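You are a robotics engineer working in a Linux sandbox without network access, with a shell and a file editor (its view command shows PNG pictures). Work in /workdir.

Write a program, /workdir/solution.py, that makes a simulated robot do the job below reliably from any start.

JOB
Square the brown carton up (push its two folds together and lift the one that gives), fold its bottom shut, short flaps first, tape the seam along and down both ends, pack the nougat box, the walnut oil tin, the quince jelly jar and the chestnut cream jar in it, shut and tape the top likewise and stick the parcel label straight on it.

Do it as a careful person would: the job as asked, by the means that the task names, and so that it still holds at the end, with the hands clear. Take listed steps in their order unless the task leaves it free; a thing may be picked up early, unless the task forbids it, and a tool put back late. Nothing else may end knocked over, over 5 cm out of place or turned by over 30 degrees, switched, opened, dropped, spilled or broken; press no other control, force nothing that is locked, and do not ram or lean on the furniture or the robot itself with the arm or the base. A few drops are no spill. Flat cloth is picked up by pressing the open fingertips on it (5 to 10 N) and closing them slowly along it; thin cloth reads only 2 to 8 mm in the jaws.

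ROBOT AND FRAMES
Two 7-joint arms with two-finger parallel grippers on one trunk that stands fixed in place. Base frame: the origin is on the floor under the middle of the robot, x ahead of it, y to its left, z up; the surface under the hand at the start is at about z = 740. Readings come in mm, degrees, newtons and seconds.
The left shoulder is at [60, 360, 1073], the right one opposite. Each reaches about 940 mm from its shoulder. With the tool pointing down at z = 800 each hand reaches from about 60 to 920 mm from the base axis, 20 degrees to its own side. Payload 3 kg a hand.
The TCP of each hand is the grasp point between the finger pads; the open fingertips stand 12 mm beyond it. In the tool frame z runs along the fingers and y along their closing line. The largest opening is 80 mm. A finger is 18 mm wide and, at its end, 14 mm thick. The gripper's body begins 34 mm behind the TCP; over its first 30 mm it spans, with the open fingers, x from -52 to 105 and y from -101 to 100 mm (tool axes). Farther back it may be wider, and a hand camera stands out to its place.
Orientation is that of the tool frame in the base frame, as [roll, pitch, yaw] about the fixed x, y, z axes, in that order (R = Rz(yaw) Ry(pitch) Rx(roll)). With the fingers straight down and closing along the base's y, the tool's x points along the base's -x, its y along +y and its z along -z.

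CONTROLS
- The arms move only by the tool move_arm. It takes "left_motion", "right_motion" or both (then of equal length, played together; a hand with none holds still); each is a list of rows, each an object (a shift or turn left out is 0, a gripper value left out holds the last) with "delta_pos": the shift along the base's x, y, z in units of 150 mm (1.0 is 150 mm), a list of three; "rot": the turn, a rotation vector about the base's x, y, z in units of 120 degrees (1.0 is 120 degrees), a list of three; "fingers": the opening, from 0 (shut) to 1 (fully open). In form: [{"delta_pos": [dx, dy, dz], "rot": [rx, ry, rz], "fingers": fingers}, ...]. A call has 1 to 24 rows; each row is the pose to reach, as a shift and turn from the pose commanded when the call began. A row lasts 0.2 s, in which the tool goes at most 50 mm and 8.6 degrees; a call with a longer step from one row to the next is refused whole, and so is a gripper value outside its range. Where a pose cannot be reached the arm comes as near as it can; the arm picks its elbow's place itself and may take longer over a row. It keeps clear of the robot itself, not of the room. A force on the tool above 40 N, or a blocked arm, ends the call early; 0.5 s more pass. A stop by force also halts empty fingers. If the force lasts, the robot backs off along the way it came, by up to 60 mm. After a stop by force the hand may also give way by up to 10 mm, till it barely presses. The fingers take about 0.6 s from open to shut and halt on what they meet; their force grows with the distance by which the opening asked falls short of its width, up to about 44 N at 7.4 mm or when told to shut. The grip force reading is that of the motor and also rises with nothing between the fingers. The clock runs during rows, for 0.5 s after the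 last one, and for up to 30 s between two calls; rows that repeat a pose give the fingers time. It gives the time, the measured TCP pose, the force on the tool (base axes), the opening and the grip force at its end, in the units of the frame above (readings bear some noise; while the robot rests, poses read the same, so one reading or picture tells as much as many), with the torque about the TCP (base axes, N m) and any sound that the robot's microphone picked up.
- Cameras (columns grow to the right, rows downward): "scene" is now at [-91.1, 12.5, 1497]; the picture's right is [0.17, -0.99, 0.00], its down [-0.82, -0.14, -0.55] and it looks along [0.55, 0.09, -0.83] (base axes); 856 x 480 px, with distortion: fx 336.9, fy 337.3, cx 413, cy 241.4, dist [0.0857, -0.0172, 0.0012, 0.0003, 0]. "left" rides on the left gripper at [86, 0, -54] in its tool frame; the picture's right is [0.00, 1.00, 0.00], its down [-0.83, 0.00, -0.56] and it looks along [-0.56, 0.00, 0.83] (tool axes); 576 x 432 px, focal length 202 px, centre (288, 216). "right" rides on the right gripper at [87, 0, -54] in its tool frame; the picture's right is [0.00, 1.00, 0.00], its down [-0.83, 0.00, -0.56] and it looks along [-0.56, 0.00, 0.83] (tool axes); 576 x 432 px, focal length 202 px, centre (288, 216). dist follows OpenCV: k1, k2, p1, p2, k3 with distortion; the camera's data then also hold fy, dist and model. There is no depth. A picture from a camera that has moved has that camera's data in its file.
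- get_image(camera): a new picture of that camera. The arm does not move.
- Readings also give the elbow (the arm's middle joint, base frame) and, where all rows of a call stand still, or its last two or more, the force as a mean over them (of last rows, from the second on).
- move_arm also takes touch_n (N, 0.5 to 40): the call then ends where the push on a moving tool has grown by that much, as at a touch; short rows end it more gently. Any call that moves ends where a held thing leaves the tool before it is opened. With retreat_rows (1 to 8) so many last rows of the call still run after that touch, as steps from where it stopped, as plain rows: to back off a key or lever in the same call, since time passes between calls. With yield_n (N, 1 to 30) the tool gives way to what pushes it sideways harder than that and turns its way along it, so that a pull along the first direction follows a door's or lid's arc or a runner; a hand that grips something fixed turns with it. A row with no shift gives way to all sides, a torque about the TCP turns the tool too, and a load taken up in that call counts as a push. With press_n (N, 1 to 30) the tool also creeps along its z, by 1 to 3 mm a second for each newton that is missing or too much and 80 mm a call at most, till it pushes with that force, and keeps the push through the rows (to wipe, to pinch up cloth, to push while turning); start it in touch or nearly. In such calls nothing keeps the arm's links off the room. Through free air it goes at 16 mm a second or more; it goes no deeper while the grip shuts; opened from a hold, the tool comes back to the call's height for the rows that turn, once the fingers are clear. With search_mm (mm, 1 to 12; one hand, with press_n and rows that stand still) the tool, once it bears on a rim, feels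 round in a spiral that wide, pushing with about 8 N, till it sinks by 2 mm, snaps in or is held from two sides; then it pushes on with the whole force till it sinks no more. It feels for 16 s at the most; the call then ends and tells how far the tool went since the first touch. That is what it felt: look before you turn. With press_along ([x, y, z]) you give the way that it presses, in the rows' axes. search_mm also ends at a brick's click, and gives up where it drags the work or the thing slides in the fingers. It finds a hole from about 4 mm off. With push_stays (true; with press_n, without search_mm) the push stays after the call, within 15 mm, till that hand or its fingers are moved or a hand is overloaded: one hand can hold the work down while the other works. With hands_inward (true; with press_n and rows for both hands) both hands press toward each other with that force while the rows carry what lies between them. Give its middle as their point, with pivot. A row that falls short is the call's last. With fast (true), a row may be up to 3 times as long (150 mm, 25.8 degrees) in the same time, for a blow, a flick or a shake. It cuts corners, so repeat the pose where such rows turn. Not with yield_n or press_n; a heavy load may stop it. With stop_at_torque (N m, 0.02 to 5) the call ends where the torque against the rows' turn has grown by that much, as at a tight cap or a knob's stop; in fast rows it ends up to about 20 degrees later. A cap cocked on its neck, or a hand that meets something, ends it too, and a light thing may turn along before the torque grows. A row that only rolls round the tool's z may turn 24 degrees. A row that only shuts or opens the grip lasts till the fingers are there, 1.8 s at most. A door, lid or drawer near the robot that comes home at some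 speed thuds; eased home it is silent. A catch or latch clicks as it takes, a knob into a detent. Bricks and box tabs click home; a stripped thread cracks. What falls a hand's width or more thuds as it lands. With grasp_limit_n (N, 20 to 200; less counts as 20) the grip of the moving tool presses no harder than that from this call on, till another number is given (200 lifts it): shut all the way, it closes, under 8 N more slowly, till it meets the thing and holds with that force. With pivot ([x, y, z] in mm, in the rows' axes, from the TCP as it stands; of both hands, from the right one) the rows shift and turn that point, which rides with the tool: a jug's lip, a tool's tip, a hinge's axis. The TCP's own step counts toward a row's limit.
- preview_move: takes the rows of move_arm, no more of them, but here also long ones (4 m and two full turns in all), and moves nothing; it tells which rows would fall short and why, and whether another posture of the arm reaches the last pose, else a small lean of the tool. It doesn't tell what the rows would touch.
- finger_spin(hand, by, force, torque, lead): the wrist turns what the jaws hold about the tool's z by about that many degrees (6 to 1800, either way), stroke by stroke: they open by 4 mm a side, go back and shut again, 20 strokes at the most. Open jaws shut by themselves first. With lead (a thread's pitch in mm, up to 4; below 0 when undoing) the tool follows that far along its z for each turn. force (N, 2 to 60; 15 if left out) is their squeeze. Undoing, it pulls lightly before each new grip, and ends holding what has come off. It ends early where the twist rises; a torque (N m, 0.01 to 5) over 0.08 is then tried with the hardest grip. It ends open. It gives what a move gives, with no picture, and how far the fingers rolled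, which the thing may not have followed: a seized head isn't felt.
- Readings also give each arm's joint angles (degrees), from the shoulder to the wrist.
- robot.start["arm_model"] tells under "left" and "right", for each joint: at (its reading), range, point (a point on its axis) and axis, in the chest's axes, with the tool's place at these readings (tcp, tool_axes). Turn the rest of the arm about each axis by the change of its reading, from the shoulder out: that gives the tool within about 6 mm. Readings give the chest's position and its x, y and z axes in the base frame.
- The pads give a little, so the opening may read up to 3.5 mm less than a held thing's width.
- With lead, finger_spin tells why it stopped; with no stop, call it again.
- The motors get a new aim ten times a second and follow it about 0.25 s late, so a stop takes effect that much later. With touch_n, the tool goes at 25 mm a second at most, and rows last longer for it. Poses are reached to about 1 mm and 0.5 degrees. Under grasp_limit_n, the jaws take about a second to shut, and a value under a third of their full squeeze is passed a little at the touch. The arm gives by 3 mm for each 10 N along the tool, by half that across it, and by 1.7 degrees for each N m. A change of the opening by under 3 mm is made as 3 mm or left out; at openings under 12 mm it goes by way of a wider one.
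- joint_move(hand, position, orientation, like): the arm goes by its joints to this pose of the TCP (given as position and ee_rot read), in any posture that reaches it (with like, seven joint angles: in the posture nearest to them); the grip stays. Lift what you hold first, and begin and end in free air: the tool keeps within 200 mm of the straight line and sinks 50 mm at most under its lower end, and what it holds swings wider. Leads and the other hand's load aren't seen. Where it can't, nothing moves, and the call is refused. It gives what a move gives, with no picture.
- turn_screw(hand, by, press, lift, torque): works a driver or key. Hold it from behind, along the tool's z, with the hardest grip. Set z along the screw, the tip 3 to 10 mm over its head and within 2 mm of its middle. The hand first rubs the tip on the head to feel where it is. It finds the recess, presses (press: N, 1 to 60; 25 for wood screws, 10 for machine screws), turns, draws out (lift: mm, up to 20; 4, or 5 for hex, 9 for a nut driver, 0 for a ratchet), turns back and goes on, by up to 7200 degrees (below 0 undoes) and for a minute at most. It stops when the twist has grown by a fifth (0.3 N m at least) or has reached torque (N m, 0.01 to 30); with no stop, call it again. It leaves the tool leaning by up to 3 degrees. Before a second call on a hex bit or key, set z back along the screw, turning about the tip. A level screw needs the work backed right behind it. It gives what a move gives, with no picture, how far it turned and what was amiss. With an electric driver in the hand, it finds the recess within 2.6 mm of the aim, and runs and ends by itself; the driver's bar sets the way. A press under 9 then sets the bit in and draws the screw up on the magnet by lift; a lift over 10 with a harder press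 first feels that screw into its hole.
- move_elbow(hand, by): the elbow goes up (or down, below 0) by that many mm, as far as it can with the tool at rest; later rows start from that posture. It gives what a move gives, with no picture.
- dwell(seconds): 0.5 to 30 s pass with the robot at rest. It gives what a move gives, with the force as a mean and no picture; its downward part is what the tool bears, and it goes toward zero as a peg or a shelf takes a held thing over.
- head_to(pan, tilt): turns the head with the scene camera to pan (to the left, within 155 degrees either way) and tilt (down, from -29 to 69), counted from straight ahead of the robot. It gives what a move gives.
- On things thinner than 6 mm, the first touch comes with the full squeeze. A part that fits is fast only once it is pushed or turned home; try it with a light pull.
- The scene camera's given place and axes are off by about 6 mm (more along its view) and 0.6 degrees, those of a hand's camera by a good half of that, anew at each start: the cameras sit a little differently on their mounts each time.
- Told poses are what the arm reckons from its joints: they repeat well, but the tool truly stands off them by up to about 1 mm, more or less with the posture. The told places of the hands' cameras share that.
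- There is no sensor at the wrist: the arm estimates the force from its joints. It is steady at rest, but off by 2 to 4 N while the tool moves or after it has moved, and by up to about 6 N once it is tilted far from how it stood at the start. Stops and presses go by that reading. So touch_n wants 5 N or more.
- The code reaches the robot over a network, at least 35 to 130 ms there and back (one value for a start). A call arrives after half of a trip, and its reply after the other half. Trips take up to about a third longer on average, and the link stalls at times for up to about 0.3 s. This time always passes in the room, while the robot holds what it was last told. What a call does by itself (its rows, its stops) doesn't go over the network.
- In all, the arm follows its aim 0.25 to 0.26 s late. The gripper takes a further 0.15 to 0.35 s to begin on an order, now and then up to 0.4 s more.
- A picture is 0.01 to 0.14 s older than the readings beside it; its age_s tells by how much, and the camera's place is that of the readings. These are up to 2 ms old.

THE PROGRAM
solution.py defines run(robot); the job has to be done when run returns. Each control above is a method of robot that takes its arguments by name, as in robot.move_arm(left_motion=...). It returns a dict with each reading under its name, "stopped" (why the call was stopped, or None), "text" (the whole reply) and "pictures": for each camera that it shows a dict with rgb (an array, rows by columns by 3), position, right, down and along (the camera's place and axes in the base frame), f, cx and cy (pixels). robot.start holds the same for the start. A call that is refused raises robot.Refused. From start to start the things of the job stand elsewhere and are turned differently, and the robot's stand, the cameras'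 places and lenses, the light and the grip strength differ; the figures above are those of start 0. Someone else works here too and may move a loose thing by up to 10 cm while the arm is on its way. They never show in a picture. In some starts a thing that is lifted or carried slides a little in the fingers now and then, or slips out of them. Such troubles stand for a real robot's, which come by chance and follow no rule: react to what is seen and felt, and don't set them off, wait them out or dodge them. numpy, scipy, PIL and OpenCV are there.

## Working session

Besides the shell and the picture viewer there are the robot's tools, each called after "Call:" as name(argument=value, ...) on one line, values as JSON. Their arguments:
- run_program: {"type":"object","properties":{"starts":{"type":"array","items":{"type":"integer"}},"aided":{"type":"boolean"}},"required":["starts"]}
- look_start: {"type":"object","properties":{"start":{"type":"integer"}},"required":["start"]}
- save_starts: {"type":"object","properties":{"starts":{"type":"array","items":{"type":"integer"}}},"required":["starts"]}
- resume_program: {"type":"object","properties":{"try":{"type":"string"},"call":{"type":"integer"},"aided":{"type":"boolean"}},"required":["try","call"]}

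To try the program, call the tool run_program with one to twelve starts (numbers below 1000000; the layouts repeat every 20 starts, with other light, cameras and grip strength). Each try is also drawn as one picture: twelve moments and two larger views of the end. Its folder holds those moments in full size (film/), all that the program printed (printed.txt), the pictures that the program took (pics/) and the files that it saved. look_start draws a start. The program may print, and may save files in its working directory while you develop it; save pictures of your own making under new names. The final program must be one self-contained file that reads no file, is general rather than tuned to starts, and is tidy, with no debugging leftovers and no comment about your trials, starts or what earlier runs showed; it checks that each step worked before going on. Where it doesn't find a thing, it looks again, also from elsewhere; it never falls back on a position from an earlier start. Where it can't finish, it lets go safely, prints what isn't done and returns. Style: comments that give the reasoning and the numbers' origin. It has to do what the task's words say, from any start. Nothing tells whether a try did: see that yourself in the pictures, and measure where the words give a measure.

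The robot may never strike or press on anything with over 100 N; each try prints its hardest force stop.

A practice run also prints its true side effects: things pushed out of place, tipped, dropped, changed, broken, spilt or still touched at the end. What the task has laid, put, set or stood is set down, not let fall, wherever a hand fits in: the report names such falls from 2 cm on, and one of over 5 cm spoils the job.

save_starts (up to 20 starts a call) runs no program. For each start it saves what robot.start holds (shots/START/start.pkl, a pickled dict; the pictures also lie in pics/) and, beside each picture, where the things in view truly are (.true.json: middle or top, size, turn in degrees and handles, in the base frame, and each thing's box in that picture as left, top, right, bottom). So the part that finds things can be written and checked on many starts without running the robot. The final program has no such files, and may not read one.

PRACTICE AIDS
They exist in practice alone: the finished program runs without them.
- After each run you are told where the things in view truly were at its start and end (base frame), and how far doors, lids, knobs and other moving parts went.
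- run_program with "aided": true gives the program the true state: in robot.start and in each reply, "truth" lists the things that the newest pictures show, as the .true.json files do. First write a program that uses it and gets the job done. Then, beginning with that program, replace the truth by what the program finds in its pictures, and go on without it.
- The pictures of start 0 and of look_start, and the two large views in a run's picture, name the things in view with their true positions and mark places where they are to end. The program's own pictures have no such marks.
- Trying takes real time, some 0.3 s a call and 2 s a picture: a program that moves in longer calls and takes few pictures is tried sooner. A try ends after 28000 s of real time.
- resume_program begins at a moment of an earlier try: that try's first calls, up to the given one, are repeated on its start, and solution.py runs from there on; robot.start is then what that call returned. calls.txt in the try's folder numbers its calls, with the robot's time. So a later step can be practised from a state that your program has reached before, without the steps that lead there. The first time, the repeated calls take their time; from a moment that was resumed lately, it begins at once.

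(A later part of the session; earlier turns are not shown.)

```bash
cd /workdir; cat src/b_sight.py
```

```text
# ------------------------------------------------------------------------------------------------------- sight
# A thing is found by its outline: its shape is a list of convex parts (arrays of corners), its colour a box in
# (log red/green, log blue/green, log green), counted from the table's colour so that light and cast drop out.
# The last number says how far from the box a colour still counts in part.

ANY = (-9, 9)
COLOURS = {
    'table': [((-0.08, 0.06), (-0.08, 0.1), (-0.45, 0.3), 0.2)],
    'card': [((0.25, 0.45), (-0.65, -0.3), ANY, 0.36), ((0.4, 0.62), (-1.4, -0.6), ANY, 0.36)],     # bare or taped
    'tape': [((0.4, 0.85), (-1.4, -0.55), ANY, 0.3)],
    'red': [((0.9, 2.5), (-0.6, 0.2), ANY, 0.7)],
    'red lid': [((0.9, 2.5), (-0.6, 0.2), (-1.1, 9), 0.7), ((0.3, 0.9), (-0.12, 0.2), (-0.3, 9), 0.2)],  # or glare
    'yellow': [((0.12, 0.32), (-1.1, -0.55), (-0.1, 9), 0.4)],
    'green': [((-0.9, -0.18), (-1.3, -0.35), ANY, 0.35)],
    'paper': [((0.0, 0.2), (-0.25, 0.0), (0.4, 9), 0.35)],
    'dark': [((-0.15, 0.12), (-0.15, 0.25), (-9, -0.65), 0.4)],
}


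def turned_away(pixels):
    """A part with four corners is a single face: it shows only from the side on which they run anticlockwise."""
    return len(pixels) == 4 and cv2.contourArea(np.float32(pixels), oriented=True) > 0


class View:
    """A picture, freed of distortion, with its camera."""

    def __init__(self, name, picture, told, error):
        self.name, self.told, self.error = name, told, error
        self.focal, self.centre = vec(picture['f'], picture.get('fy', picture['f'])), vec(picture['cx'], picture['cy'])
        rgb = np.asarray(picture['rgb'], np.float32)
        if 'dist' in picture:
            lens = np.array([[self.focal[0], 0, self.centre[0]], [0, self.focal[1], self.centre[1]], [0, 0, 1]])
            rgb = cv2.undistort(rgb, lens, vec(*picture['dist']))
        self.clear = (rgb.max(2) > 0).astype(np.float32)
        logs = np.log(cv2.GaussianBlur(rgb, (0, 0), 0.7) + 4)
        self.tones = np.dstack([logs[..., 0] - logs[..., 1], logs[..., 2] - logs[..., 1], logs[..., 1]])
        self.rgb, self.masks = rgb, {}

    def camera(self, error=None):
        """The camera's place and axes, corrected by a shift (mm) and a turn (degrees) in its own axes."""
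        error, (position, axes) = self.error if error is None else error, self.told
        return position + axes @ error[:3], axes @ Rotation.from_rotvec(error[3:], degrees=True).as_matrix()

    def project(self, points, error=None):
        position, axes = self.camera(error)
        seen = (points - position) @ axes
        return seen[..., :2] / np.maximum(seen[..., 2:], 10) * self.focal + self.centre - 0.5

    def hide(self, parts):
        """Marks what lies behind these parts of the robot as unknown."""
        position, axes = self.camera()
        for part in parts:
            if ((part - position) @ axes[:, 2]).min() > 20:
                cv2.fillConvexPoly(self.clear, cv2.convexHull(np.int32(self.project(part))), 0)

    def sample(self, image, pixels):
        return cv2.remap(image, pixels.astype(np.float32), None, cv2.INTER_LINEAR)

    def table_tone(self):
        """The table is the coolest colour in the stretch that it covers wherever it stands."""
        pixels = self.project(Plan(vec(700, -100, TABLE), (200, 550), 10).points)
        tones = self.sample(self.tones, pixels)[self.sample(self.clear, pixels) > 0.99]
        tones = tones[tones[:, 2] > np.median(tones[:, 2]) - 0.4]
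        warmth = tones[:, 0] - tones[:, 1]
        return np.median(tones[warmth < np.percentile(warmth, 40)], 0)

    def mask(self, colour):
        """How well each pixel fits a colour, from 0 to 1."""
        if colour not in self.masks:
            fits = []
            for *box, soft in COLOURS[colour]:
                low, high = np.float32(box).T
                off = np.linalg.norm(self.tones - np.clip(self.tones, low, high), axis=2)
                fits.append(np.clip(1 - off / soft, 0, 1))
            self.masks[colour] = np.max(fits, 0)
        return self.masks[colour]

    def edges(self, colour, pixels, parts, reach):
        """Where the picture has a colour's edge near the outline of projected parts.

        Gives the outline's points as mixes of the parts' corners, their outward normals, and how many pixels
        out the edge lies (nan where there is none).
        """
        firsts = np.cumsum([0] + [len(part) for part in parts])
        filled, mixes, normals = np.zeros(self.clear.shape, np.uint8), [], []
        for first, last in zip(firsts, firsts[1:]):
            if turned_away(pixels[first:last]):
                continue
            hull = first + cv2.convexHull(np.float32(pixels[first:last]), returnPoints=False)[:, 0]
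            cv2.fillConvexPoly(filled, np.int32(np.round(pixels[hull] * 8)), 1, shift=3)
            for a, b in zip(hull, np.roll(hull, -1)):
                side = pixels[b] - pixels[a]
                count = min(int(np.linalg.norm(side) / 3 + 0.7), 60)
                for share in (np.arange(count) + 0.5) / max(count, 1):
                    mixes.append(np.zeros(len(pixels)))
                    mixes[-1][[a, b]] = 1 - share, share
                    normals.append(unit([side[1], -side[0]]))
        mixes, normals = np.reshape(mixes, (-1, len(pixels))), np.reshape(normals, (-1, 2))
        steps = np.arange(-reach - 2, reach + 2.1, 0.5)
        lines = (mixes @ pixels)[:, None] + normals[:, None] * steps[:, None]
        if not len(lines):
            return mixes, normals, np.zeros(0)
        outer = self.sample(filled, lines)[:, (steps >= 1.5) & (steps <= 3)].max(1) == 0
        use = outer & (self.sample(self.clear, lines).min(1) > 0.99)
        profiles = self.sample(self.mask(colour), lines)[use]
        drop = profiles[:, :-8] - profiles[:, 8:]           # over 2 pixels to either side
        slope = np.maximum(profiles[:, 3:-5] - profiles[:, 5:-3], 0)
        best = np.argmax((drop + slope) * (1 - 0.4 * np.abs(steps[4:-4]) / reach), 1)
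        weights = slope ** 2 * (np.abs(np.arange(drop.shape[1]) - best[:, None]) <= 4)
        offsets = weights @ steps[4:-4] / (weights.sum(1) + 1e-9)
        return mixes[use], normals[use], np.where(drop[np.arange(len(best)), best] > 0.35, offsets, np.nan)

    def agreement(self, colour, parts):
        """How many more pixels of this colour than of others the parts cover; doubtful ones count against."""
        filled = np.zeros(self.clear.shape, np.uint8)
        for part in parts:
            cv2.fillConvexPoly(filled, cv2.convexHull(np.int32(np.round(self.project(part) * 8))), 1, shift=3)
        return ((2 * self.mask(colour) - 1.2) * self.clear)[filled > 0].sum()


class Plan:
    """A level grid round a point, on which pictures are laid out as seen from above."""

    def __init__(self, centre, reach, cell):
        xs, ys = (np.arange(-(r // cell), r // cell + 1) * cell for r in reach)
        self.points = centre + np.stack(np.meshgrid(xs, ys, [0], indexing='ij'), -1)[:, :, 0]
        self.centre, self.cell = centre, cell

    def of(self, view, colour):
        """Where a camera sees that colour, and where it can tell at all."""
        pixels = view.project(self.points)
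        clear = view.sample(view.clear, pixels)
        return view.sample(view.mask(colour), pixels) * clear, clear

    def shadow(self, view, parts):
        """The cells that parts cover as a camera sees them."""
        eye, cells = view.camera()[0], np.zeros(self.points.shape[:2], np.uint8)
        for part in parts:
            flat = eye + (part - eye) * ((self.centre[2] - eye[2]) / np.minimum(part[:, 2:] - eye[2], -20))
            corners = (flat - self.points[0, 0])[:, 1::-1] / self.cell
            if not turned_away(corners):
                cv2.fillConvexPoly(cells, cv2.convexHull(np.int32(np.round(corners * 8))), 1, shift=3)
        return cells


def put(parts, foot, yaw):
    """Parts given in a thing's own axes, with that thing standing at a place."""
    return [part @ turn(Z, yaw).T + level(foot) for part in parts]


def box(xs, ys, zs):
    return np.stack(np.meshgrid(xs, ys, zs, indexing='ij'), -1).reshape(-1, 3).astype(float)


def drum(x, y, radius, zs):
    return np.array([vec(x, y, z) + radius * heading(a) for z in zs for a in range(0, 360, 15)])


def search(views, shape, around, reach, yaws, allowed=None):
    """The place and yaw near a point at which a shape ({colour: parts}) fits best, and how well (up to 1).

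    The shape's outline is slid over the plan view: inside it the colour counts for, just outside against.
    """
    corners = np.vstack([part for parts in shape.values() for part in parts])
    size = np.linalg.norm(corners[:, :2], axis=1).max()
    cell, height = np.clip(size / 30, 2, 5), corners[:, 2].mean()
    span = cell * ((size + np.ptp(corners[:, 2]) + 25) // cell)
    reach = cell * (np.broadcast_to(reach, 2) // cell)
    small, large, spots = (Plan(level(around, TABLE + height), r, cell) for r in
                           ((span + 0.1,) * 2, reach + span + 0.1, reach + 0.1))
    plans = {(view, colour): large.of(view, colour) for view in views for colour in shape}
    veto = 0 if allowed is None else 9 * ~allowed(spots.points)
    best = (-np.inf, None, None)
    for yaw in yaws:
        score = seen = 0
        for (view, colour), (plan, clear) in plans.items():
            inside = small.shadow(view, put(shape[colour], around, yaw))
            rim = cv2.dilate(inside, np.ones((9, 9), np.uint8)) - inside
            weights = np.float32(inside / max(inside.sum(), 1) - rim / max(rim.sum(), 1))
            score += cv2.matchTemplate(plan, weights, cv2.TM_CCORR)
            seen += cv2.matchTemplate(clear, np.abs(weights), cv2.TM_CCORR)
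        score = score / np.maximum(seen / 2, len(shape)) - veto
        if score.max() > best[0]:
            best = score.max(), level(spots.points[np.unravel_index(score.argmax(), score.shape)]), yaw
    return best[1], best[2], best[0]


def adjust(views, shape_of, start, doubt, errors_of=None, reaches=(8, 5, 3, 3)):
    """Draws a shape's outline onto the edges in the pictures by adjusting the numbers that it depends on.

    doubt says how far each number may be off. Gives the numbers and the share of the outline that was found.
    """
    def pixels_of(numbers):
        shape = shape_of(numbers)
        return shape, {(view, colour): view.project(np.vstack(parts), errors_of and errors_of(numbers, view))
                       for view in views for colour, parts in shape.items()}

    start, doubt = vec(*start), vec(*doubt)
    numbers, found = start.copy(), 0
    for reach in reaches:
        shape, pixels = pixels_of(numbers)
        nudged = [pixels_of(numbers + nudge)[1] for nudge in np.diag(doubt * 0.01)]
        slopes, offsets = [], []
        for key, corners in pixels.items():
            mixes, normals, offset = key[0].edges(key[1], corners, shape[key[1]], reach)
            slopes.append(np.array([((mixes @ (n[key] - corners)) * normals).sum(1) * 100 for n in nudged]).T)
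            offsets.append(offset)
        slopes, offsets = np.vstack(slopes), np.concatenate(offsets)
        seen, change = ~np.isnan(offsets), np.zeros(len(start))
        slopes, offsets, drift = slopes[seen], offsets[seen], (numbers - start) / doubt
        for scale in reach * vec(1, 0.5, 0.3, 0.2, 0.2):    # stray edges count less and less
            weighted = slopes.T / (1 + ((offsets - slopes @ change) / scale) ** 2) ** 2
            change = np.linalg.solve(weighted @ slopes + np.eye(len(start)), weighted @ offsets - drift)
        numbers += change * doubt
        found = np.sum(np.abs(offsets - slopes @ change) < 1.2) / max(len(seen), 12)
    return numbers, found
```

```bash
cd /workdir; cat src/c_things.py; cat src/e_run.py
```

```text
# ------------------------------------------------------------------------------------------------------ things
# Sizes are in mm, as measured on the things themselves. Heights count from the table.

CARD, FLAP = 3.5, 75.5           # the card's thickness and a flap's length
HALF_LONG, HALF_SHORT = 110, 75  # half the carton's inside
SIDES = ('front', 'right', 'back', 'left')                  # the walls as the robot sees them; front and back are long


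class Carton:
    """The carton as last seen: u runs along its seam to the right, v across it away from the robot.

    It lies on a long wall, its upper flaps towards the robot, or stands on its lower flaps, open or shut. skew is
    the angle between its walls (2 when flat); flaps are the upper flaps' angles, from 0 (upright) inward.
    """

    def __init__(self, foot, yaw, lying, shut_below=False, shut_above=False, skew=90, flaps=(0, 0, 0, 0)):
        self.foot, self.yaw, self.lying, self.skew = level(foot), yaw, lying, skew
        self.shut_below, self.shut_above, self.flaps = shut_below, shut_above, vec(*[90] * 4 if shut_above else flaps)
        self.u, self.v = heading(yaw), heading(yaw + 90)
        self.axes = np.column_stack([self.u, Z, -self.v] if lying else [self.u, self.v, Z])
        self.middle = self.foot + Z * (CARD + HALF_SHORT * sind(skew) if lying else 52.3 if shut_below else 126)
        self.top = self.middle + Z * (51 + CARD)            # the middle of the seam, once shut

    def but(self, **changes):
        names = ('foot', 'yaw', 'lying', 'shut_below', 'shut_above', 'skew', 'flaps')
        return Carton(**{**{name: getattr(self, name) for name in names}, **changes})

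    def wall(self, side):
        """The middle of a wall's inner face, the way along it, its outward normal, half its length and height."""
        k, across = SIDES.index(side), self.axes @ heading(self.skew)
        sign = 1 if k < 2 else -1
        if k % 2:
            return (self.middle + sign * HALF_LONG * self.u, across, sign * np.cross(across, self.axes[:, 2]),
                    HALF_SHORT, 47)                         # a short flap shuts under the long ones
        return self.middle - sign * HALF_SHORT * across, self.u, -sign * self.axes[:, 1], HALF_LONG, 51

    def flap(self, side):
        return self.flaps[SIDES.index(side)]

    def on_flap(self, side, angle, length=FLAP, depth=CARD):
        """A point on the middle line of an upper flap, so far from its hinge and outside its inner face."""
        middle, _, out, _, height = self.wall(side)
        return middle + self.axes[:, 2] * (height + length * cosd(angle) + depth * sind(angle)) + out * (
            depth * cosd(angle) - length * sind(angle))

    def block(self):
        """The box that it fills."""
        points = np.vstack(self.shape()['card'])
        return Block((points.max(0) + points.min(0)) / 2, np.ptp(points, axis=0)).put(self.foot, self.yaw)

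    def parts(self):
        parts, up = [], self.axes[:, 2]
        for side, upper in zip(SIDES, self.flaps):
            middle, along, out, half, height = self.wall(side)
            parts.append(middle + box((-half, half), (0, CARD), (-height, height)) @ np.array([along, out, up]))
            for end, angle in ((up, upper), (-up, 90 * self.shut_below)):
                axes = np.array([along, out * cosd(angle) + end * sind(angle), end * cosd(angle) - out * sind(angle)])
                parts.append(middle + end * height + box((CARD - half, half - CARD), (0, CARD), (0, FLAP)) @ axes)
        return parts

    def shape(self):
        """Its looks in its own axes."""
        return {'card': [part - Z * TABLE for part in self.but(foot=(0, 0), yaw=0).parts()]}


# A kind of thing: the box that it fills, the yaws that it may have, and its looks.
Kind = namedtuple('Kind', 'body yaws shape')
LEAFLET, FEEDER, GUN = 'leaflet', 'label feeder', 'tape gun'
GOODS = NOUGAT, TIN, QUINCE, CHESTNUT = 'nougat box', 'walnut oil tin', 'quince jelly jar', 'chestnut cream jar'
LABEL_END, LABEL_HEIGHT = -71, 75                           # the label's free end on the feeder
HUB = drum(37, 10, 36, (53, 54))                            # the tape gun's red hub
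KINDS = {
    LEAFLET: Kind(Block((0, 33, 103), (422, 120, 305), turn(X, -31)), range(-120, -59, 3),
                  {'paper': [np.vstack([box((-211, 211), [-96], [3]), box((211, -211), [59], [265])])]}),
    FEEDER: Kind(Block((0, 0, 37.5), (120, 143, 75)), range(-135, -44, 5),
                 {'paper': [box((-30, 30), (LABEL_END, LABEL_END + 90), (LABEL_HEIGHT - 0.3, LABEL_HEIGHT))],
                  'dark': [box((-60, 60), (-47, 71), (0, 74))]}),
    GUN: Kind(Block((0, 0, 29), (307, 125, 58)), range(-180, 180, 6),
              {'red': [box((-151, -22), (-28, -7), (12, 41)), HUB]}),
    NOUGAT: Kind(Block((0, 0, 17), (85, 45, 34)), range(0, 180, 6),
                 {'paper': [box((-42.5, 42.5), (-22.5, 22.5), (32, 34))]}),
    TIN: Kind(Block((0, 0, 33.5), (52, 36, 67)), range(0, 360, 12),      # its top and three sides: one has a label
              {'green': list(box((-25, 25), (-17, 17), (0, 56))[[[1, 5, 7, 3], [0, 1, 3, 2], [4, 6, 7, 5], [2, 3, 7, 6]]])}),
    QUINCE: Kind(Block((0, 0, 31), (48, 48, 62)), [0], {'red lid': [drum(0, 0, 22.7, (49, 62))]}),
    CHESTNUT: Kind(Block((0, 0, 31), (48, 48, 62)), [0], {'yellow': [drum(0, 0, 22, (50, 62))]}),
}
# A thing that has slipped from the hand may come to rest in another stance than the usual one, which is the first.
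STANCES = {name: [kind] for name, kind in KINDS.items()}
STANCES[GUN].append(KINDS[GUN]._replace(shape={'red': [box((-151, -40), (7, 28), (17, 46))],
                                               'tape': [drum(37, -10, 53, (4, 52))]}))
CAMERAS = ('scene',) + HANDS


def outline(shape, numbers):
    """A shape's first colour, which has the sharpest edges, for a thing at [x, y, yaw]."""
    colour = next(iter(shape))
    return {colour: put(shape[colour], numbers, numbers[2])}


def slipped(grip, numbers):
    """A grip on the gun (the hand's pose in the gun's axes) after a slide along it and up, and a swing."""
    return grip[0] + vec(numbers[0], 0, numbers[1]), turn(Y, numbers[2]) @ grip[1]


def camera_of(picture):
    return vec(*picture['position']), np.column_stack([picture[axis] for axis in ('right', 'down', 'along')])


class Eyes:
    """Finds things and keeps the rig's list of them up to date."""

    def __init__(self, rig):
        self.rig, self.things, self.table, self.views = rig, rig.things, None, []
        self.lost = set()                                   # things that may lie anywhere and any way up
        self.errors, self.table_tones, self.mounts = {name: np.zeros(6) for name in CAMERAS}, {}, {}
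        for hand in HANDS:                                  # so that a hand sees in the same frame as it moves
            (p, R), (position, axes) = rig.pose(hand), camera_of(rig.reply['pictures'][hand])
            self.mounts[hand] = R.T @ (position - p), R.T @ axes

    def view(self, name):
        rig = self.rig
        rig.call('dwell', seconds=0.5)                      # a picture is up to 0.14 s old: the arm must have settled
        picture = rig.robot.get_image(camera=name)['pictures'][name]
        told = camera_of(picture)
        if name in HANDS:
            p, R = rig.aim[name] = rig.pose(name)
            told = p + R @ self.mounts[name][0], R @ self.mounts[name][1]
        view = View(name, picture, told, self.errors[name])
        for hand in HANDS:
            if hand == name:                                # the fingers begin at row 268, the body at row 365
                gap = max(0, int(0.85 * rig.width(hand)) - 8)
                view.clear[365:] = view.clear[268:, :288 - gap] = view.clear[268:, 288 + gap:] = 0
                continue
            centres, radii = rig.arms[hand].balls(rig.joints(hand))
            view.hide([centre + box(*[(-r, r)] * 3) * 0.9 for centre, r in zip(centres[0], radii)])
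            view.hide([rig.arms[hand].points[0] + box((-90, 90), (-80, 80), (-330, 0))])
        if name not in self.table_tones:
            self.table_tones[name] = view.table_tone()
        view.tones -= np.float32(self.table_tones[name])
        return view

    def glance(self, hand, point, camera):
        """A view with the fingers down over a point and the camera on the given side; none if there is no way."""
        pose = self.rig.arms[hand].within((point, leaning(camera)), 770)
        if self.rig.room([at_height(pose, CLEAR), pose], hand_points(80)) < 15 or not self.rig.ease(**{hand: [pose]}):
            return []
        self.rig.prepare(fingers=80, **{hand: [pose]})
        self.rig.move(**{hand: pose})
        return [self.view(hand)]

    def overview(self, point, spread=300):
        """Views from the head and from a hand on either side of a point."""
        rig = self.rig
        rig.rise(*HANDS)
        leftward = point[1] > np.mean([rig.aim[hand][0][1] for hand in HANDS])
        for hand in HANDS if leftward else HANDS[::-1]:     # the leading hand makes room for the other
            spot = vec(max(point[0] - 70, 400), point[1] + (spread if hand == 'left' else -spread), CLEAR)
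            with suppress(Trouble):
                rig.prepare(**{hand: [rig.arms[hand].within((spot, leaning(-X)))]})
        self.views = [self.view(name) for name in CAMERAS]
        return self.views

    def spot(self, name, views, near=None, reach=130, sure=0.3, also=()):
        """Looks for a thing in these views, near a place or all over the table; True if it is there."""
        others = [thing for other, thing in self.things.items() if other != name] + list(also)

        def allowed(points):
            feet = points * (1, 1, 0) + Z * (TABLE + 5)
            return (self.table.distance(feet) < 0) & np.all([thing.distance(feet) > 10 for thing in others], 0)

        def fit(stance):
            kind, around = STANCES[name][stance], near
            if near is None:                                # this is rough, as the outline changes across the table
                around = search(views, kind.shape, self.table.foot, self.table.half[:2], kind.yaws, allowed)[0]
            foot, yaw, score = search(views, kind.shape, around, reach, kind.yaws, allowed)
            numbers, found = adjust(views, lambda n: outline(kind.shape, n), [*foot[:2], yaw], [10, 10, 6])
            note('  spot' if sure < 0.4 else '  check', name, numbers, round(score, 2), round(found, 2), *versus(self, name, numbers), *[stance] * (name in self.lost))
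            return score * (found > sure - 0.1), kind.body.put(numbers, numbers[2], stance)

        score, thing = max(map(fit, range(len(STANCES[name]) if name in self.lost else 1)), key=lambda pair: pair[0])
        if score > sure:
            self.things[name] = thing
        return score > sure

    def find(self, name, views):
        """Finds a thing in these views, else in others from all along the table."""
        known = name in self.things and name not in self.lost
        if known and self.spot(name, views, self.things[name].foot) or self.spot(name, views):
            return self.things[name]
        for y in (150, -450, -150):
            if self.spot(name, self.overview(vec(self.table.foot[0] - 150, y), 200)):
                return self.things[name]
        raise Trouble(f'the {name} is nowhere to be seen')

    def fit_carton(self, views, guesses, reach, yaws):
        """The carton that explains the views best, starting from these guesses, and how much of it was found."""
        fits = [(search(views, guess.shape(), guess.foot, reach, guess.yaw + yaws), guess) for guess in guesses]
        (foot, yaw, score), carton = max(fits, key=lambda fit: fit[0][2])
        carton, expected = carton.but(foot=foot, yaw=yaw), carton.flaps

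        def carton_at(n):
            return carton.but(foot=n, yaw=n[2], skew=n[3], flaps=n[4:])

        def merit(k, angle):                                # a flap that hides in the outline stays as expected
            parts = carton.but(flaps=np.where(np.arange(4) == k, angle, carton.flaps)).parts()
            return sum(view.agreement('card', parts) for view in views) - 2.5 * abs(angle - expected[k])

        for flap_doubt in (2, 6):
            numbers, found = adjust(views, lambda n: {'card': carton_at(n).parts()},
                                    [*carton.foot[:2], carton.yaw, carton.skew, *carton.flaps],
                                    [10, 10, 4, 4] + [flap_doubt] * 4)
            carton = carton_at(numbers)
            for k in range(4 * (flap_doubt == 2 and not carton.lying and not carton.shut_above)):
                carton.flaps[k] = max([carton.flaps[k], *range(-90, 91, 6)], key=lambda angle: merit(k, angle))
        note('  carton', numbers, round(score, 2), round(found, 2), *versus(self, 'carton', carton))
        return carton, min(score, found)

    def carton(self, *guesses):
        """The carton as it stands now; the guesses say how it may stand."""
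        for spread, reach, swing in ((300, 130, 20), (220, 300, 44), (380, 300, 44)):
            views = self.overview(guesses[0].foot, spread)
            carton, quality = self.fit_carton(views, guesses, reach, np.arange(-swing, swing + 1, 4))
            if quality > 0.5:
                for name in KINDS:                          # someone may have moved them
                    if name in self.things:
                        self.spot(name, views, self.things[name].foot, sure=0.42, also=[carton.block()])
                return carton
        raise Trouble('the carton does not look as it should')

    def gun_in_hand(self, grip):
        """How far the gun has slid (along it, up) and swung in the right hand's grip, from its hub's outline."""
        view, hand = self.view('right'), self.rig.aim['right']

        def hub(numbers):
            p, R = compose(hand, inverse(slipped(grip, numbers)))
            return {'red': [HUB @ R.T + p]}

        numbers, found = adjust([view], hub, [0, 0, 0], [4, 1, 6], reaches=(40, 24, 12, 6, 4))
        note('  hub', numbers, round(found, 2))
        if found < 0.18:
            raise Trouble('the tape gun does not sit in the hand as it should')
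        return numbers

    @staticmethod
    def taped(views, start, end, across):
        """True if tape shows along a line on the carton: it is much less blue than the card beside it."""
        points = np.linspace(start, end, 15)[:, None] + np.outer((-50, -9, 9, 50), across)
        seen = np.zeros(len(points), bool)
        for view in views:
            pixels = view.project(points)
            blue = view.sample(view.tones[..., 1], pixels)
            less = blue[:, [0, 3]].mean(1) - blue[:, 1:3].mean(1)
            seen |= (less > 0.18) & (view.sample(view.clear, pixels).min(1) > 0.99)
            note('    tape', view.name, np.round(np.percentile(less, [0, 20, 50, 100]) * 100), view.sample(view.clear, pixels).min(1).mean().round(1))
        return seen.mean() > 0.75

    def survey(self):
        """Finds everything and learns from that how the cameras sit on their mounts; gives the flat carton."""
        self.rig.park(*HANDS)
        self.rig.call('head_to', pan=-12, tilt=52)          # at the middle of the arms' common reach
        views = [self.view(name) for name in CAMERAS]
        middle = search(views, {'table': [box((-360, 360), (-700, 700), (-1, 0))]}, vec(700, -200), 300, [0])[0]
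        self.table = Block((0, 0, 0), (720, 1400, 2000)).put(middle, 0)
        self.things['oddments'] = Block((250, -535, 60), (110, 170, 120)).put(middle, 0)  # in the far right corner
        guess = Carton(middle - X * 180, -90, lying=True, skew=2)
        flat, quality = self.fit_carton(views, [guess], 300, np.arange(-44, 45, 4))
        flat = flat if quality > 0.5 else self.carton(guess)
        for name in KINDS:
            self.find(name, views)
        # Views with the wrist turned three ways, far and near, tell a shift of a camera from a turn.
        marks = [FEEDER, NOUGAT, GUN]
        feeder, nougat, gun = (self.things[name].foot for name in marks)
        for hand, far, near in (('right', flat.foot, [gun]), ('left', (flat.foot + feeder) / 2, [feeder, nougat])):
            self.rig.park(HANDS[hand == 'left'])
            for camera in (-X, Y, -Y):
                views += self.glance(hand, level(far, 1000), camera)
            for point in near:
                views += self.glance(hand, level(point, 900), -X)
        shapes = [flat.but(skew=2, flaps=[0] * 4).shape()] + [KINDS[name].shape for name in marks]

        def scene(n):
            parts = {}
            for shape, numbers in zip(shapes, n[18:].reshape(-1, 3)):
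                for colour, more in outline(shape, numbers).items():
                    parts[colour] = parts.get(colour, []) + more
            return parts

        places = [(*thing.foot[:2], thing.yaw) for thing in [flat] + [self.things[name] for name in marks]]
        doubts = np.repeat([7, 0.6, 3.5, 0.35, 3.5, 0.35], 3)             # the mounts' stated errors
        numbers, found = adjust(views, scene, np.r_[np.zeros(18), np.ravel(places)], np.r_[doubts, [15, 15, 4] * 4],
                                lambda n, view: n[6 * CAMERAS.index(view.name):][:6], (14, 10, 6, 4, 3, 3))
        note('calibrated', numbers[:18], round(found, 2))
        for name, error in zip(CAMERAS, numbers[:18].reshape(3, 6)):
            self.errors[name][:] = error
        for name in KINDS:                                  # anew, as an arm may have hidden a good at first
            self.spot(name, views, None if name in GOODS else self.things[name].foot, 60)
        return Carton(numbers[18:], numbers[20], lying=True, skew=2)


def run(robot):
    job = Job(robot)
    steps = job.steps()
    try:
        while steps:
            steps[0][1]()
            del steps[0]
    except Trouble as trouble:
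        print(f'Stopped: {trouble}. Not done: ' + '; '.join(what for what, _ in steps) + '.')
    finally:
        job.tidy_up()
```

```bash
cd /workdir; sed -n 1,420p src/d_job.py
```

```text
# --------------------------------------------------------------------------------------------------------- job

# Grips on the tape gun, as the hand's pose in the gun's axes. All take the handle's front end, near the weight.
GUN_GRIPS = [(vec(-35, -17, 32), R) for R in (frame(-Z, -X), frame(-Z, X), turn(Y, -25) @ frame(-Z, X))]
WORK_GRIP = GUN_GRIPS[-1]
ROLLER = vec(141.5, -49.5, 29)                              # the middle of its roller, whose radius is 12
TAB = 46                                                    # the leaflet shows the tape half way down the end walls

# How each good is packed: its place (along u, v and up), the camera's side there, the hand's lean from that side,
# and how far from the middle and how deep the fingers take it. The hand (202 by 157 mm) only fits
# into the carton, or over its rim, in these ways. The short flaps make the floor 4 mm higher at the ends.
Packing = namedtuple('Packing', 'slot camera lean offset depth')
PACKING = {
    NOUGAT: Packing(vec(0, -30, 5), Y, 12, 22, 14),
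    TIN: Packing(vec(0, 46.5, 5), Y, 15, 0, 32),
    QUINCE: Packing(vec(-55, 0, 9), X, 0, 0, 12),
    CHESTNUT: Packing(vec(55, 0, 9), -X, 0, 0, 12),
}
# Opening and force. The thin box gives by 3 mm under the gentlest grip; the upturned gun has to swing in the fingers.
SQUEEZE = {(NOUGAT, 0): (41, 20), (GUN, 1): (0, 22)}
TABLE_TOP = Block((0, 0, TABLE / 2), (4000, 4000, TABLE))
CIRCLE = np.vstack([drum(0, 0, 140, [0]), drum(0, 0, 210, [120])])  # the room in which the carton and the fingers turn
FOOTING = drum(0, 0, 105, [0])                              # this much of it has to be table
EDGE = (-9, 0, 12)                                          # the fingertips' edge away from the camera


def swings(a, b):
    """Ways from one pose to another with the wrist turning either way round."""
    middle = between(a, b, 0.5)
    return [[a, middle, b], [a, (middle[0], turn(Z, 180) @ middle[1]), b]]


def on_gun(stand, grip):
    """The hand's pose for a grip on the gun that lies at a stand (foot, yaw)."""
    return compose((stand[0], turn(Z, stand[1])), grip)


def load_points(block, grip):
    """The hand and what it holds, in tool axes."""
    return np.vstack([hand_points(30), (block.points(30) - grip[0]) @ grip[1]])


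class Job:
    def __init__(self, robot):
        self.rig = Rig(robot)
        self.eyes, self.things = Eyes(self.rig), self.rig.things
        self.carton = self.station = self.gun_home = self.gun_stand = self.pick = None
        self.expected, self.attempt, self.packed = [], 0, set()

    # ------------------------------------------------------------------------------------------ ways of working

    def achieve(self, what, done, action, tries=3):
        """Acts on the carton and looks at it until it is as it should be."""
        for self.attempt in range(tries):
            if done(self.carton):
                return
            self.expected = []                              # the action says how it may leave the carton
            note('ACT', what, action.__name__, '#%d' % self.rig.robot.n)
            try:
                action(self.carton)
            except Trouble as trouble:
                print(f'While trying to {what}: {trouble}')
                note('TROUBLE', what, trouble)
                self.expected *= not isinstance(trouble, Cramped)
                self.back_off()
            self.carton = self.eyes.carton(*self.expected, self.carton)
            if GUN in self.eyes.lost or not self.gun_at(self.gun_stand, 50):
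                with suppress(Trouble):
                    self.move_gun([self.gun_stand])
                self.carton = self.eyes.carton(self.carton)
            tr(self.rig)
        if not done(self.carton):
            raise Trouble(f'could not {what}')

    def back_off(self):
        """Lets go and draws the hands back along their fingers, then up and aside."""
        rig = self.rig
        for hand in HANDS:
            if rig.aim[hand][0][2] < CLEAR - 5:
                with suppress(Trouble):
                    rig.grip(hand, min(80, rig.width(hand) + 12))
                    rig.slide(hand, -40 * rig.aim[hand][1][:, 2], step=10)
        for way_out, hand in product((rig.rise, rig.park, rig.park), HANDS):      # one may wait for the other
            with suppress(Trouble):
                way_out(hand)

    def best(self, options, enough=10, least=0):
        """The first option (hand, ..., its way or both hands' ways) that is followed with ease, else the easiest."""
        eases = []
        for option in options:
            ways = option[-1] if isinstance(option[-1], dict) else {option[0]: option[-1]}
            eases.append((self.rig.ease(**ways), option))
            if eases[-1][0] >= enough:
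                break
        ease, option = max(eases, key=lambda pair: pair[0], default=(0, None))
        note('  best', len(eases), round(ease))
        if ease <= least:
            raise Cramped('neither arm finds a way')
        return option

    def free_place(self, wish, cloud, footing, but=(), also=()):
        """The place near a wish at which a cloud of points is clear of all things and others are on the table.

        The arms' reach is wide but shallow, so it rather gives way sideways.
        """
        spots = Plan(level(wish), (300, 400), 10).points.reshape(-1, 3)
        spots = spots[self.eyes.table.distance(spots[:, None] + footing).max(1) < 0]
        blocks = [thing for name, thing in self.things.items() if name not in but] + list(also)
        for spot in spots[np.argsort(np.linalg.norm((spots - level(wish)) * (3, 1, 0), axis=1))]:
            if all(block.distance(cloud + spot).min() > 8 for block in blocks):
                return spot
        return None

    def take(self, name, choose):
        """Grips a thing. choose gives (hand, opening, way) for it; the way begins with the grip."""
        rig, eyes, stance = self.rig, self.eyes, self.things[name].stance

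        def seen_from(hand, pose):
            rig.move(**{hand: pose})
            return eyes.spot(name, [eyes.view(hand)], self.things[name].foot) and self.things[name].stance == stance

        for _ in range(4):
            before = self.things[name]
            hand, opening, way = choose(before)
            over = shifted(way[0], Z * 70 + (before.foot - level(way[0][0])) * (stance > 0))
            rig.prepare(fingers=opening, but=name, **{hand: [over] + way})
            if not any(seen_from(hand, shifted(over, Z * up)) for up in (0, 130)):
                break
            thing = self.things[name]                       # someone may have moved it meanwhile
            twist = wrap(thing.yaw - before.yaw, 360 if name == GUN else 180) * (len(KINDS[name].yaws) > 1)
            if distance(thing.foot, before.foot) < 7 and abs(twist) < 7:
                self.pick = thing.foot + turn(Z, twist) @ (way[0][0] - before.foot), turn(Z, twist) @ way[0][1]
                rig.move(step=15, **{hand: [shifted(self.pick, Z * 50), self.pick]})
                if not 15 < rig.grip(hand, *SQUEEZE.get((name, stance), (0, 200))) < opening - 3 or rig.squeeze(hand) < 5:
                    break
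                note('  took', name, rig.width(hand), rig.squeeze(hand), rig.force(hand).round())
                return hand, opening, [self.pick] + way[1:]
        eyes.lost.add(name)
        raise Trouble(f'the {name} is not where it seemed to be')

    def grips(self, name, thing, packing, camera=-X):
        """Grips on a good, as (opening, pose): first those with the most room and the camera on the given side."""
        size, found = 2 * KINDS[name].body.half, []
        for angle in {NOUGAT: (0, 180), TIN: (0, 180, 90, 270)}.get(name, range(0, 360, 30)):
            along = heading(thing.yaw + angle)
            pose = (thing.foot + along * packing.offset + Z * (size[2] - packing.depth + 12),
                    leaning(along, -along, packing.lean))
            for slack in (22, 12):
                opening = size[int(angle % 180 == 0)] + slack
                room = self.rig.room([shifted(pose, Z * 200), pose], hand_points(opening), name, [self.carton.block()])
                if room > 2:
                    edgewise = name == TIN and angle % 180 > 0
                    found.append((min(room, 8) + slack / 2 + 2 * along @ camera - 6 * edgewise, opening, pose))
                    break
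        return [grip[1:] for grip in sorted(found, key=lambda grip: -grip[0])]

    def carry(self, name, choose):
        """Takes a good along a way whose last poses lead straight down to its place, and lets go there."""
        rig = self.rig
        hand, _, way = self.take(name, choose)
        width, thing = rig.width(hand), self.things[name]
        try:
            rig.move(step=10, **{hand: at_height(way[0], min(way[0][0][2] + 40, way[1][0][2]))})
            rig.move(step=30, **{hand: way[1:-2]})
            rig.move(step=10, **{hand: way[-2]})
            rig.move(step=4, **{hand: way[-1]})
        except Trouble:
            if abs(rig.width(hand) - width) < 4 and rig.squeeze(hand) > 5:      # still in the hand: back to where it stood
                rig.move(step=25, **{hand: [at_height(rig.aim[hand], way[1][0][2]), way[2], way[1]]})
                rig.move(step=8, **{hand: way[0]})
            raise
        note('  carried', name, rig.force(hand).round(), KNOWN.get(name, {}).get('foot_top_z'))
        if abs(rig.width(hand) - width) > 4 or rig.squeeze(hand) < 5:
            raise Trouble(f'the {name} has slipped from the fingers')
        foot, axes = compose(compose(way[-1], inverse(way[0])), (thing.foot, turn(Z, thing.yaw)))
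        self.things[name] = KINDS[name].body.put(foot, bearing(axes[:, 0]))
        rig.grip(hand, width + 14)
        rig.move(step=15, **{hand: [way[-2], shifted(way[-2], Z * 60)]})

    # ------------------------------------------------------------------------------------------------ making room

    def survey(self):
        """Finds everything and takes the gun out of the way."""
        self.carton = self.eyes.survey()
        self.gun_home = self.things[GUN]
        self.choose_station()
        self.gun_stand = self.move_gun(self.gun_stands())

    def choose_station(self):
        """The place where the carton is worked on has room for it lying flat and for the hands at their widest."""
        flat, lying = Carton(-Y * HALF_SHORT, -90, lying=True, skew=2), Carton((0, 0), -90, lying=True, shut_below=True)
        poses = self.rolling_way(lying, lying.but(lying=False), 'left', 45)[::2]
        poses += self.rolling_way(Carton((0, 0), -90, lying=False), lying, 'left', 45)[::2]
        poses += [self.left_stop(flat, a, -15) for a in (2, 60, 75, 92)]
        shape = np.vstack([hand_points(80, 30), drum(0, 0, 55, (-130, -200))])            # with the wrist
        hands = np.vstack([shape @ R.T + p - Z * TABLE for p, R in poses])
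        cloud = np.vstack([flat.block().points(25) - Z * TABLE, hands + Y * 8, CIRCLE])
        self.station = self.free_place(vec(500, -180), cloud, FOOTING, but=[GUN])
        if self.station is None or self.station[1] < -290:  # so far right, the left arm would be at full stretch
            self.station = self.free_place(vec(500, -180), cloud, FOOTING, but=[GUN, *GOODS])
        if self.station is None:
            raise Trouble('there is no room on the table')
        note('station', self.station, 'table', self.eyes.table.foot)
        for name in GOODS * 2:
            if name in self.things and self.things[name].distance(cloud + self.station).min() < 5:
                with suppress(Trouble):
                    self.set_aside(name, self.things[name].foot, cloud + self.station)
                self.back_off()
                self.eyes.find(name, self.eyes.overview(self.things[name].foot, 200))

    def set_aside(self, name, wish, keep_free):
        """Moves a good or, if it is hemmed in, a neighbour of it."""
        foot = self.things[name].foot
        around = np.vstack([keep_free, Block(foot, (170, 170, 20)).points(25)])
        for good in sorted(set(GOODS) & set(self.things), key=lambda good: distance(self.things[good].foot, foot)):
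            with suppress(Cramped):
                return self.move_good(good, *((wish, keep_free) if good == name else (self.things[good].foot, around)))
        raise Cramped(f'the {name} is hemmed in')

    def move_good(self, name, wish, keep_free):
        """Moves a good as near to a wish as it can stand clear of some points, with room round it for the hand."""
        rig, body, carton = self.rig, KINDS[name].body, self.carton.block()
        upright = PACKING[name]._replace(lean=0, offset=0, depth=23 if name == TIN else 12)
        others = [thing for other, thing in self.things.items() if other != name] + [carton]

        def moves(thing):
            spots = Plan(level(wish), (300, 400), 20).points.reshape(-1, 3)
            for spot in spots[np.argsort(np.linalg.norm(spots - level(wish), axis=1))]:
                moved = body.put(spot, thing.yaw)
                if (self.eyes.table.distance(spot) < -60 and distance(spot, thing.foot) > 20 and spot[0] < 680
                        and min(other.distance(moved.points(15)).min() for other in others) > 35
                        and moved.distance(keep_free).min() > 20
                        and all(self.grips(name, body.put(spot + 6 * heading(a), thing.yaw), PACKING[name])
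                                for a in (0, 120, 240))):
                    yield spot - thing.foot

        def lifts(thing):
            for by, (opening, grip), hand in product(islice(moves(thing), 3), self.grips(name, thing, upright)[:4], HANDS):
                low = rig.room([grip, shifted(grip, by)], load_points(thing, grip), name, [carton]) > 5
                way = [shifted(grip, by * share + Z * (15 if low else 100)) for share in (0, 0.5, 1)]
                if rig.room(way + [shifted(grip, by)], hand_points(opening), name, [carton]) > 3:
                    yield hand, opening, [grip] + way + [shifted(grip, by + Z * 14), shifted(grip, by)]

        def slides(thing):
            top, cloud = thing.foot + Z * (2 * body.half[2] + 5), thing.points(15)
            gap = min(4, min(other.distance(cloud).min() for other in others) - 1)
            for by in moves(thing):
                if rig.room([(0 * by, np.eye(3)), (by, np.eye(3))], cloud, name, [carton]) > gap:
                    for hand, angle in product(HANDS, (180, 135, 225, 90, 270)):
                        way = [place(point, leaning(heading(angle))) for point in (top + Z * 100, top, top + by)]
                        if rig.room(way, hand_points(0), name, [carton]) > 3:
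                            yield hand, by, way

        rig.park(*HANDS)
        try:
            note('  aside', name)
            return self.carry(name, lambda thing: self.best(lifts(thing)))
        except Cramped:
            if name != NOUGAT:
                raise
        # Where the low box leaves no room for the fingers, their tips slide it away by its top.
        thing = self.things[name]
        hand, by, way = self.best(islice(slides(thing), 30))
        note('  slide', by)
        rig.prepare(fingers=0, but=name, **{hand: way})
        rig.move(**{hand: way[0]})
        if not self.eyes.spot(name, [self.eyes.view(hand)], thing.foot) or distance(self.things[name].foot, thing.foot) > 7:
            raise Trouble(f'the {name} is not where it was')
        rig.move(step=15, **{hand: way[1]})
        if rig.feel(hand, -Z, 6, 12):
            rig.slide(hand, by, step=8)
            self.things[name] = body.put(thing.foot + by, thing.yaw)
        return rig.slide(hand, Z * 60, step=15)

    def gun_stands(self):
        """Places (foot, yaw) for the gun beside the station, with its head towards the robot, as it is taken up."""
        bench = Block(self.station - Y * 30, (330, 720, 300))
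        wish = bench.centre - X * 40 - Y * 420
        for yaw in (195, 170, 220, 145):
            cloud = KINDS[GUN].body.points(25) @ turn(Z, yaw).T
            foot = self.free_place(wish, cloud, cloud * 0.9, but=[GUN], also=[bench])
            if foot is not None and self.rig.ease(right=[on_gun((foot, yaw), WORK_GRIP)]) > 8:
                yield foot, yaw

    def gun_at(self, stand, slack):
        gun = self.things[GUN]
        return not gun.stance and distance(gun.foot, stand[0]) < slack and abs(wrap(gun.yaw - stand[1])) < slack / 2.5

    def move_gun(self, stands):
        """Brings the gun to the first of these stands that it can be taken to, and gives that stand."""
        rig, eyes, stands = self.rig, self.eyes, list(stands)
        rig.park('left')
        for attempt in range(7):
            gun = eyes.find(GUN, [eyes.view('right'), eyes.view('scene')])
            for stand in stands:
                if self.gun_at(stand, 25):
                    eyes.lost.discard(GUN)
                    return stand
            if attempt < 6:
                with self.gun_mishaps():
                    (self.turn_gun_over if gun.stance else self.carry_gun)(stands)
        raise Trouble('could not move the tape gun')

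    @contextmanager
    def gun_mishaps(self):
        """After a mishap, a gun that is still in the hand goes back where it was taken from."""
        rig, self.pick = self.rig, None
        try:
            yield
        except Trouble as trouble:
            print(f'While working with the tape gun: {trouble}')
            note('TROUBLE gun', trouble)
            if self.pick:
                self.eyes.lost.add(GUN)
                with suppress(Trouble):
                    if 15 < rig.width('right') < 30 and rig.squeeze('right') > 5:
                        if distance(rig.aim['right'][0], self.pick[0]) > 30:
                            rig.prepare(loaded=True, but=GUN, right=[self.pick])
                        self.set_gun_down(self.pick)
            self.back_off()

    def carry_gun(self, stands):
        """Level and as low as things allow."""
        rig = self.rig

        def options(gun):
            for lift, grip, stand in product((40, 130, 280), GUN_GRIPS, stands):
                start, end = on_gun((gun.foot, gun.yaw), grip), on_gun(stand, grip)
                for way in swings(shifted(start, Z * lift), shifted(end, Z * lift)):
                    if rig.room(way, load_points(KINDS[GUN].body, grip), GUN, [self.carton.block()]) > 10:
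                        yield 'right', 60, [start] + way + [end, at_height(end, 1000)]

        way = self.take(GUN, lambda gun: self.best(options(gun)))[2]
        rig.move(right=way[1], step=12)
        rig.move(right=way[2:4], step=25, swing=6)
        self.set_gun_down(way[4])

    def set_gun_down(self, pose):
        rig = self.rig
        rig.move(right=shifted(pose, Z * 25), step=20)
        rig.move(right=shifted(pose, Z), step=5)
        rig.grip('right', 60)
        rig.slide('right', Z * 70, step=20)
        rig.rise('right')

    def turn_gun_over(self, stands):
        """Lifted by its tail, the upturned gun swings in the fingers till it hangs; it is laid down the other way.

        Friction holds it 20 degrees short of plumb, so the hand tips from one side to the other on the way.
        """
        rig = self.rig

        def arc(stand, side, camera):                       # the fingers are 291 mm from the roller's front
            return [on_gun(stand, (vec(153 - 291 * cosd(a) + 27 * sind(a), 17 * side, 291 * sind(a) + 30 * cosd(a)),
                                   leaning(X * camera, -X, a / 3))) for a in range(0, 81, 10)]

        def places():
            yield from stands
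            for yaw in (90, 0, 135, 45):                    # any free place will do for now
                cloud = KINDS[GUN].body.points(25) @ turn(Z, yaw).T
                foot = self.free_place(vec(520, stands[0][0][1]), cloud * 1.2, cloud, [GUN], [self.carton.block()])
                if foot is not None:
                    yield foot, yaw

        def options(gun):
            for lift, stand, camera in product((30, 130), places(), (-1, 1)):
                up, down = arc((gun.foot, gun.yaw), 1, camera), arc(stand, -1, -camera)[::-1]
                for way in swings(shifted(up[-1], Z * lift), shifted(down[0], Z * lift)):
                    if rig.room([(p, np.eye(3)) for p, _ in way], drum(0, 0, 90, (-290, -200, -100, 0)), GUN,
                                [self.carton.block()]) > 0:
                        yield 'right', 60, up + way + down

        way = self.take(GUN, lambda gun: self.best(options(gun)))[2]
        self.pick = None                                    # there is no way back
        rig.move(right=way[1:12], step=12, swing=5)
        gun_note(rig, 'hanging')
        rig.move(right=way[12:-1], step=10)
        gun_note(rig, 'laid')
        self.set_gun_down(way[-1])
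        gun_note(rig, 'down')

    def drag(self, carton):
        """Two spread fingertips press the lying carton flat and take it to the station; it turns late, when clear."""
        rig, goal = self.rig, carton.but(foot=self.station - Y * HALF_SHORT, yaw=-90, skew=2)
        self.expected = [goal, goal.but(skew=20, foot=goal.foot + Y * 5)]
        flat = level(carton.wall('front')[0]) + carton.u * HALF_SHORT
        press = [place(flat + carton.u * 150 * (cosd(a) - 1) + Z * (13 + 150 * sind(a)), leaning(-carton.v))
                 for a in np.linspace(max(carton.skew, 2), 2, 6)]
        way = [place(flat + s * (goal.foot - flat) + Z * 18, leaning(-heading(carton.yaw + 90 + s * s * (
            goal.yaw - carton.yaw)))) for s in np.linspace(0, 1, 7)]
        rig.prepare(fingers=80, right=press + way)
        rig.move(right=shifted(press[0], Z * 30))
        rig.move(right=press, step=8)
        down = rig.feel('right', -Z, 9, 18) or 18
        rig.move(right=[shifted(pose, -Z * down) for pose in way[1:]], step=10, swing=3)
        rig.slide('right', Z * 30 + Y * 3, step=5)
        rig.slide('right', Z * 40 + Y * 15, step=10)

    # --------------------------------------------------------------------------------------------- squaring up

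    def square_up(self):
        """Opens the lying carton and stands it on its top flaps."""
        def go_on(carton):
            astray = distance(level(carton.wall('front')[0]), self.station) > 25 or abs(carton.yaw + 90) > 6
            if astray and carton.skew < 8 and self.attempt < 3:
                return self.drag(carton)
            try:
                if carton.skew > 65:
                    return self.roll(carton)
                return self.prise(carton) if carton.skew < 8 else self.crank(carton)
            except Cramped:
                self.choose_station()
                return self.drag(carton)

        self.achieve('square the carton up', lambda c: not c.lying, go_on, tries=12)

    @staticmethod
    def left_stop(carton, angle, push):
        """The left fingers' side against the left fold. As the wall there rises they lean away, and then climb it."""
```

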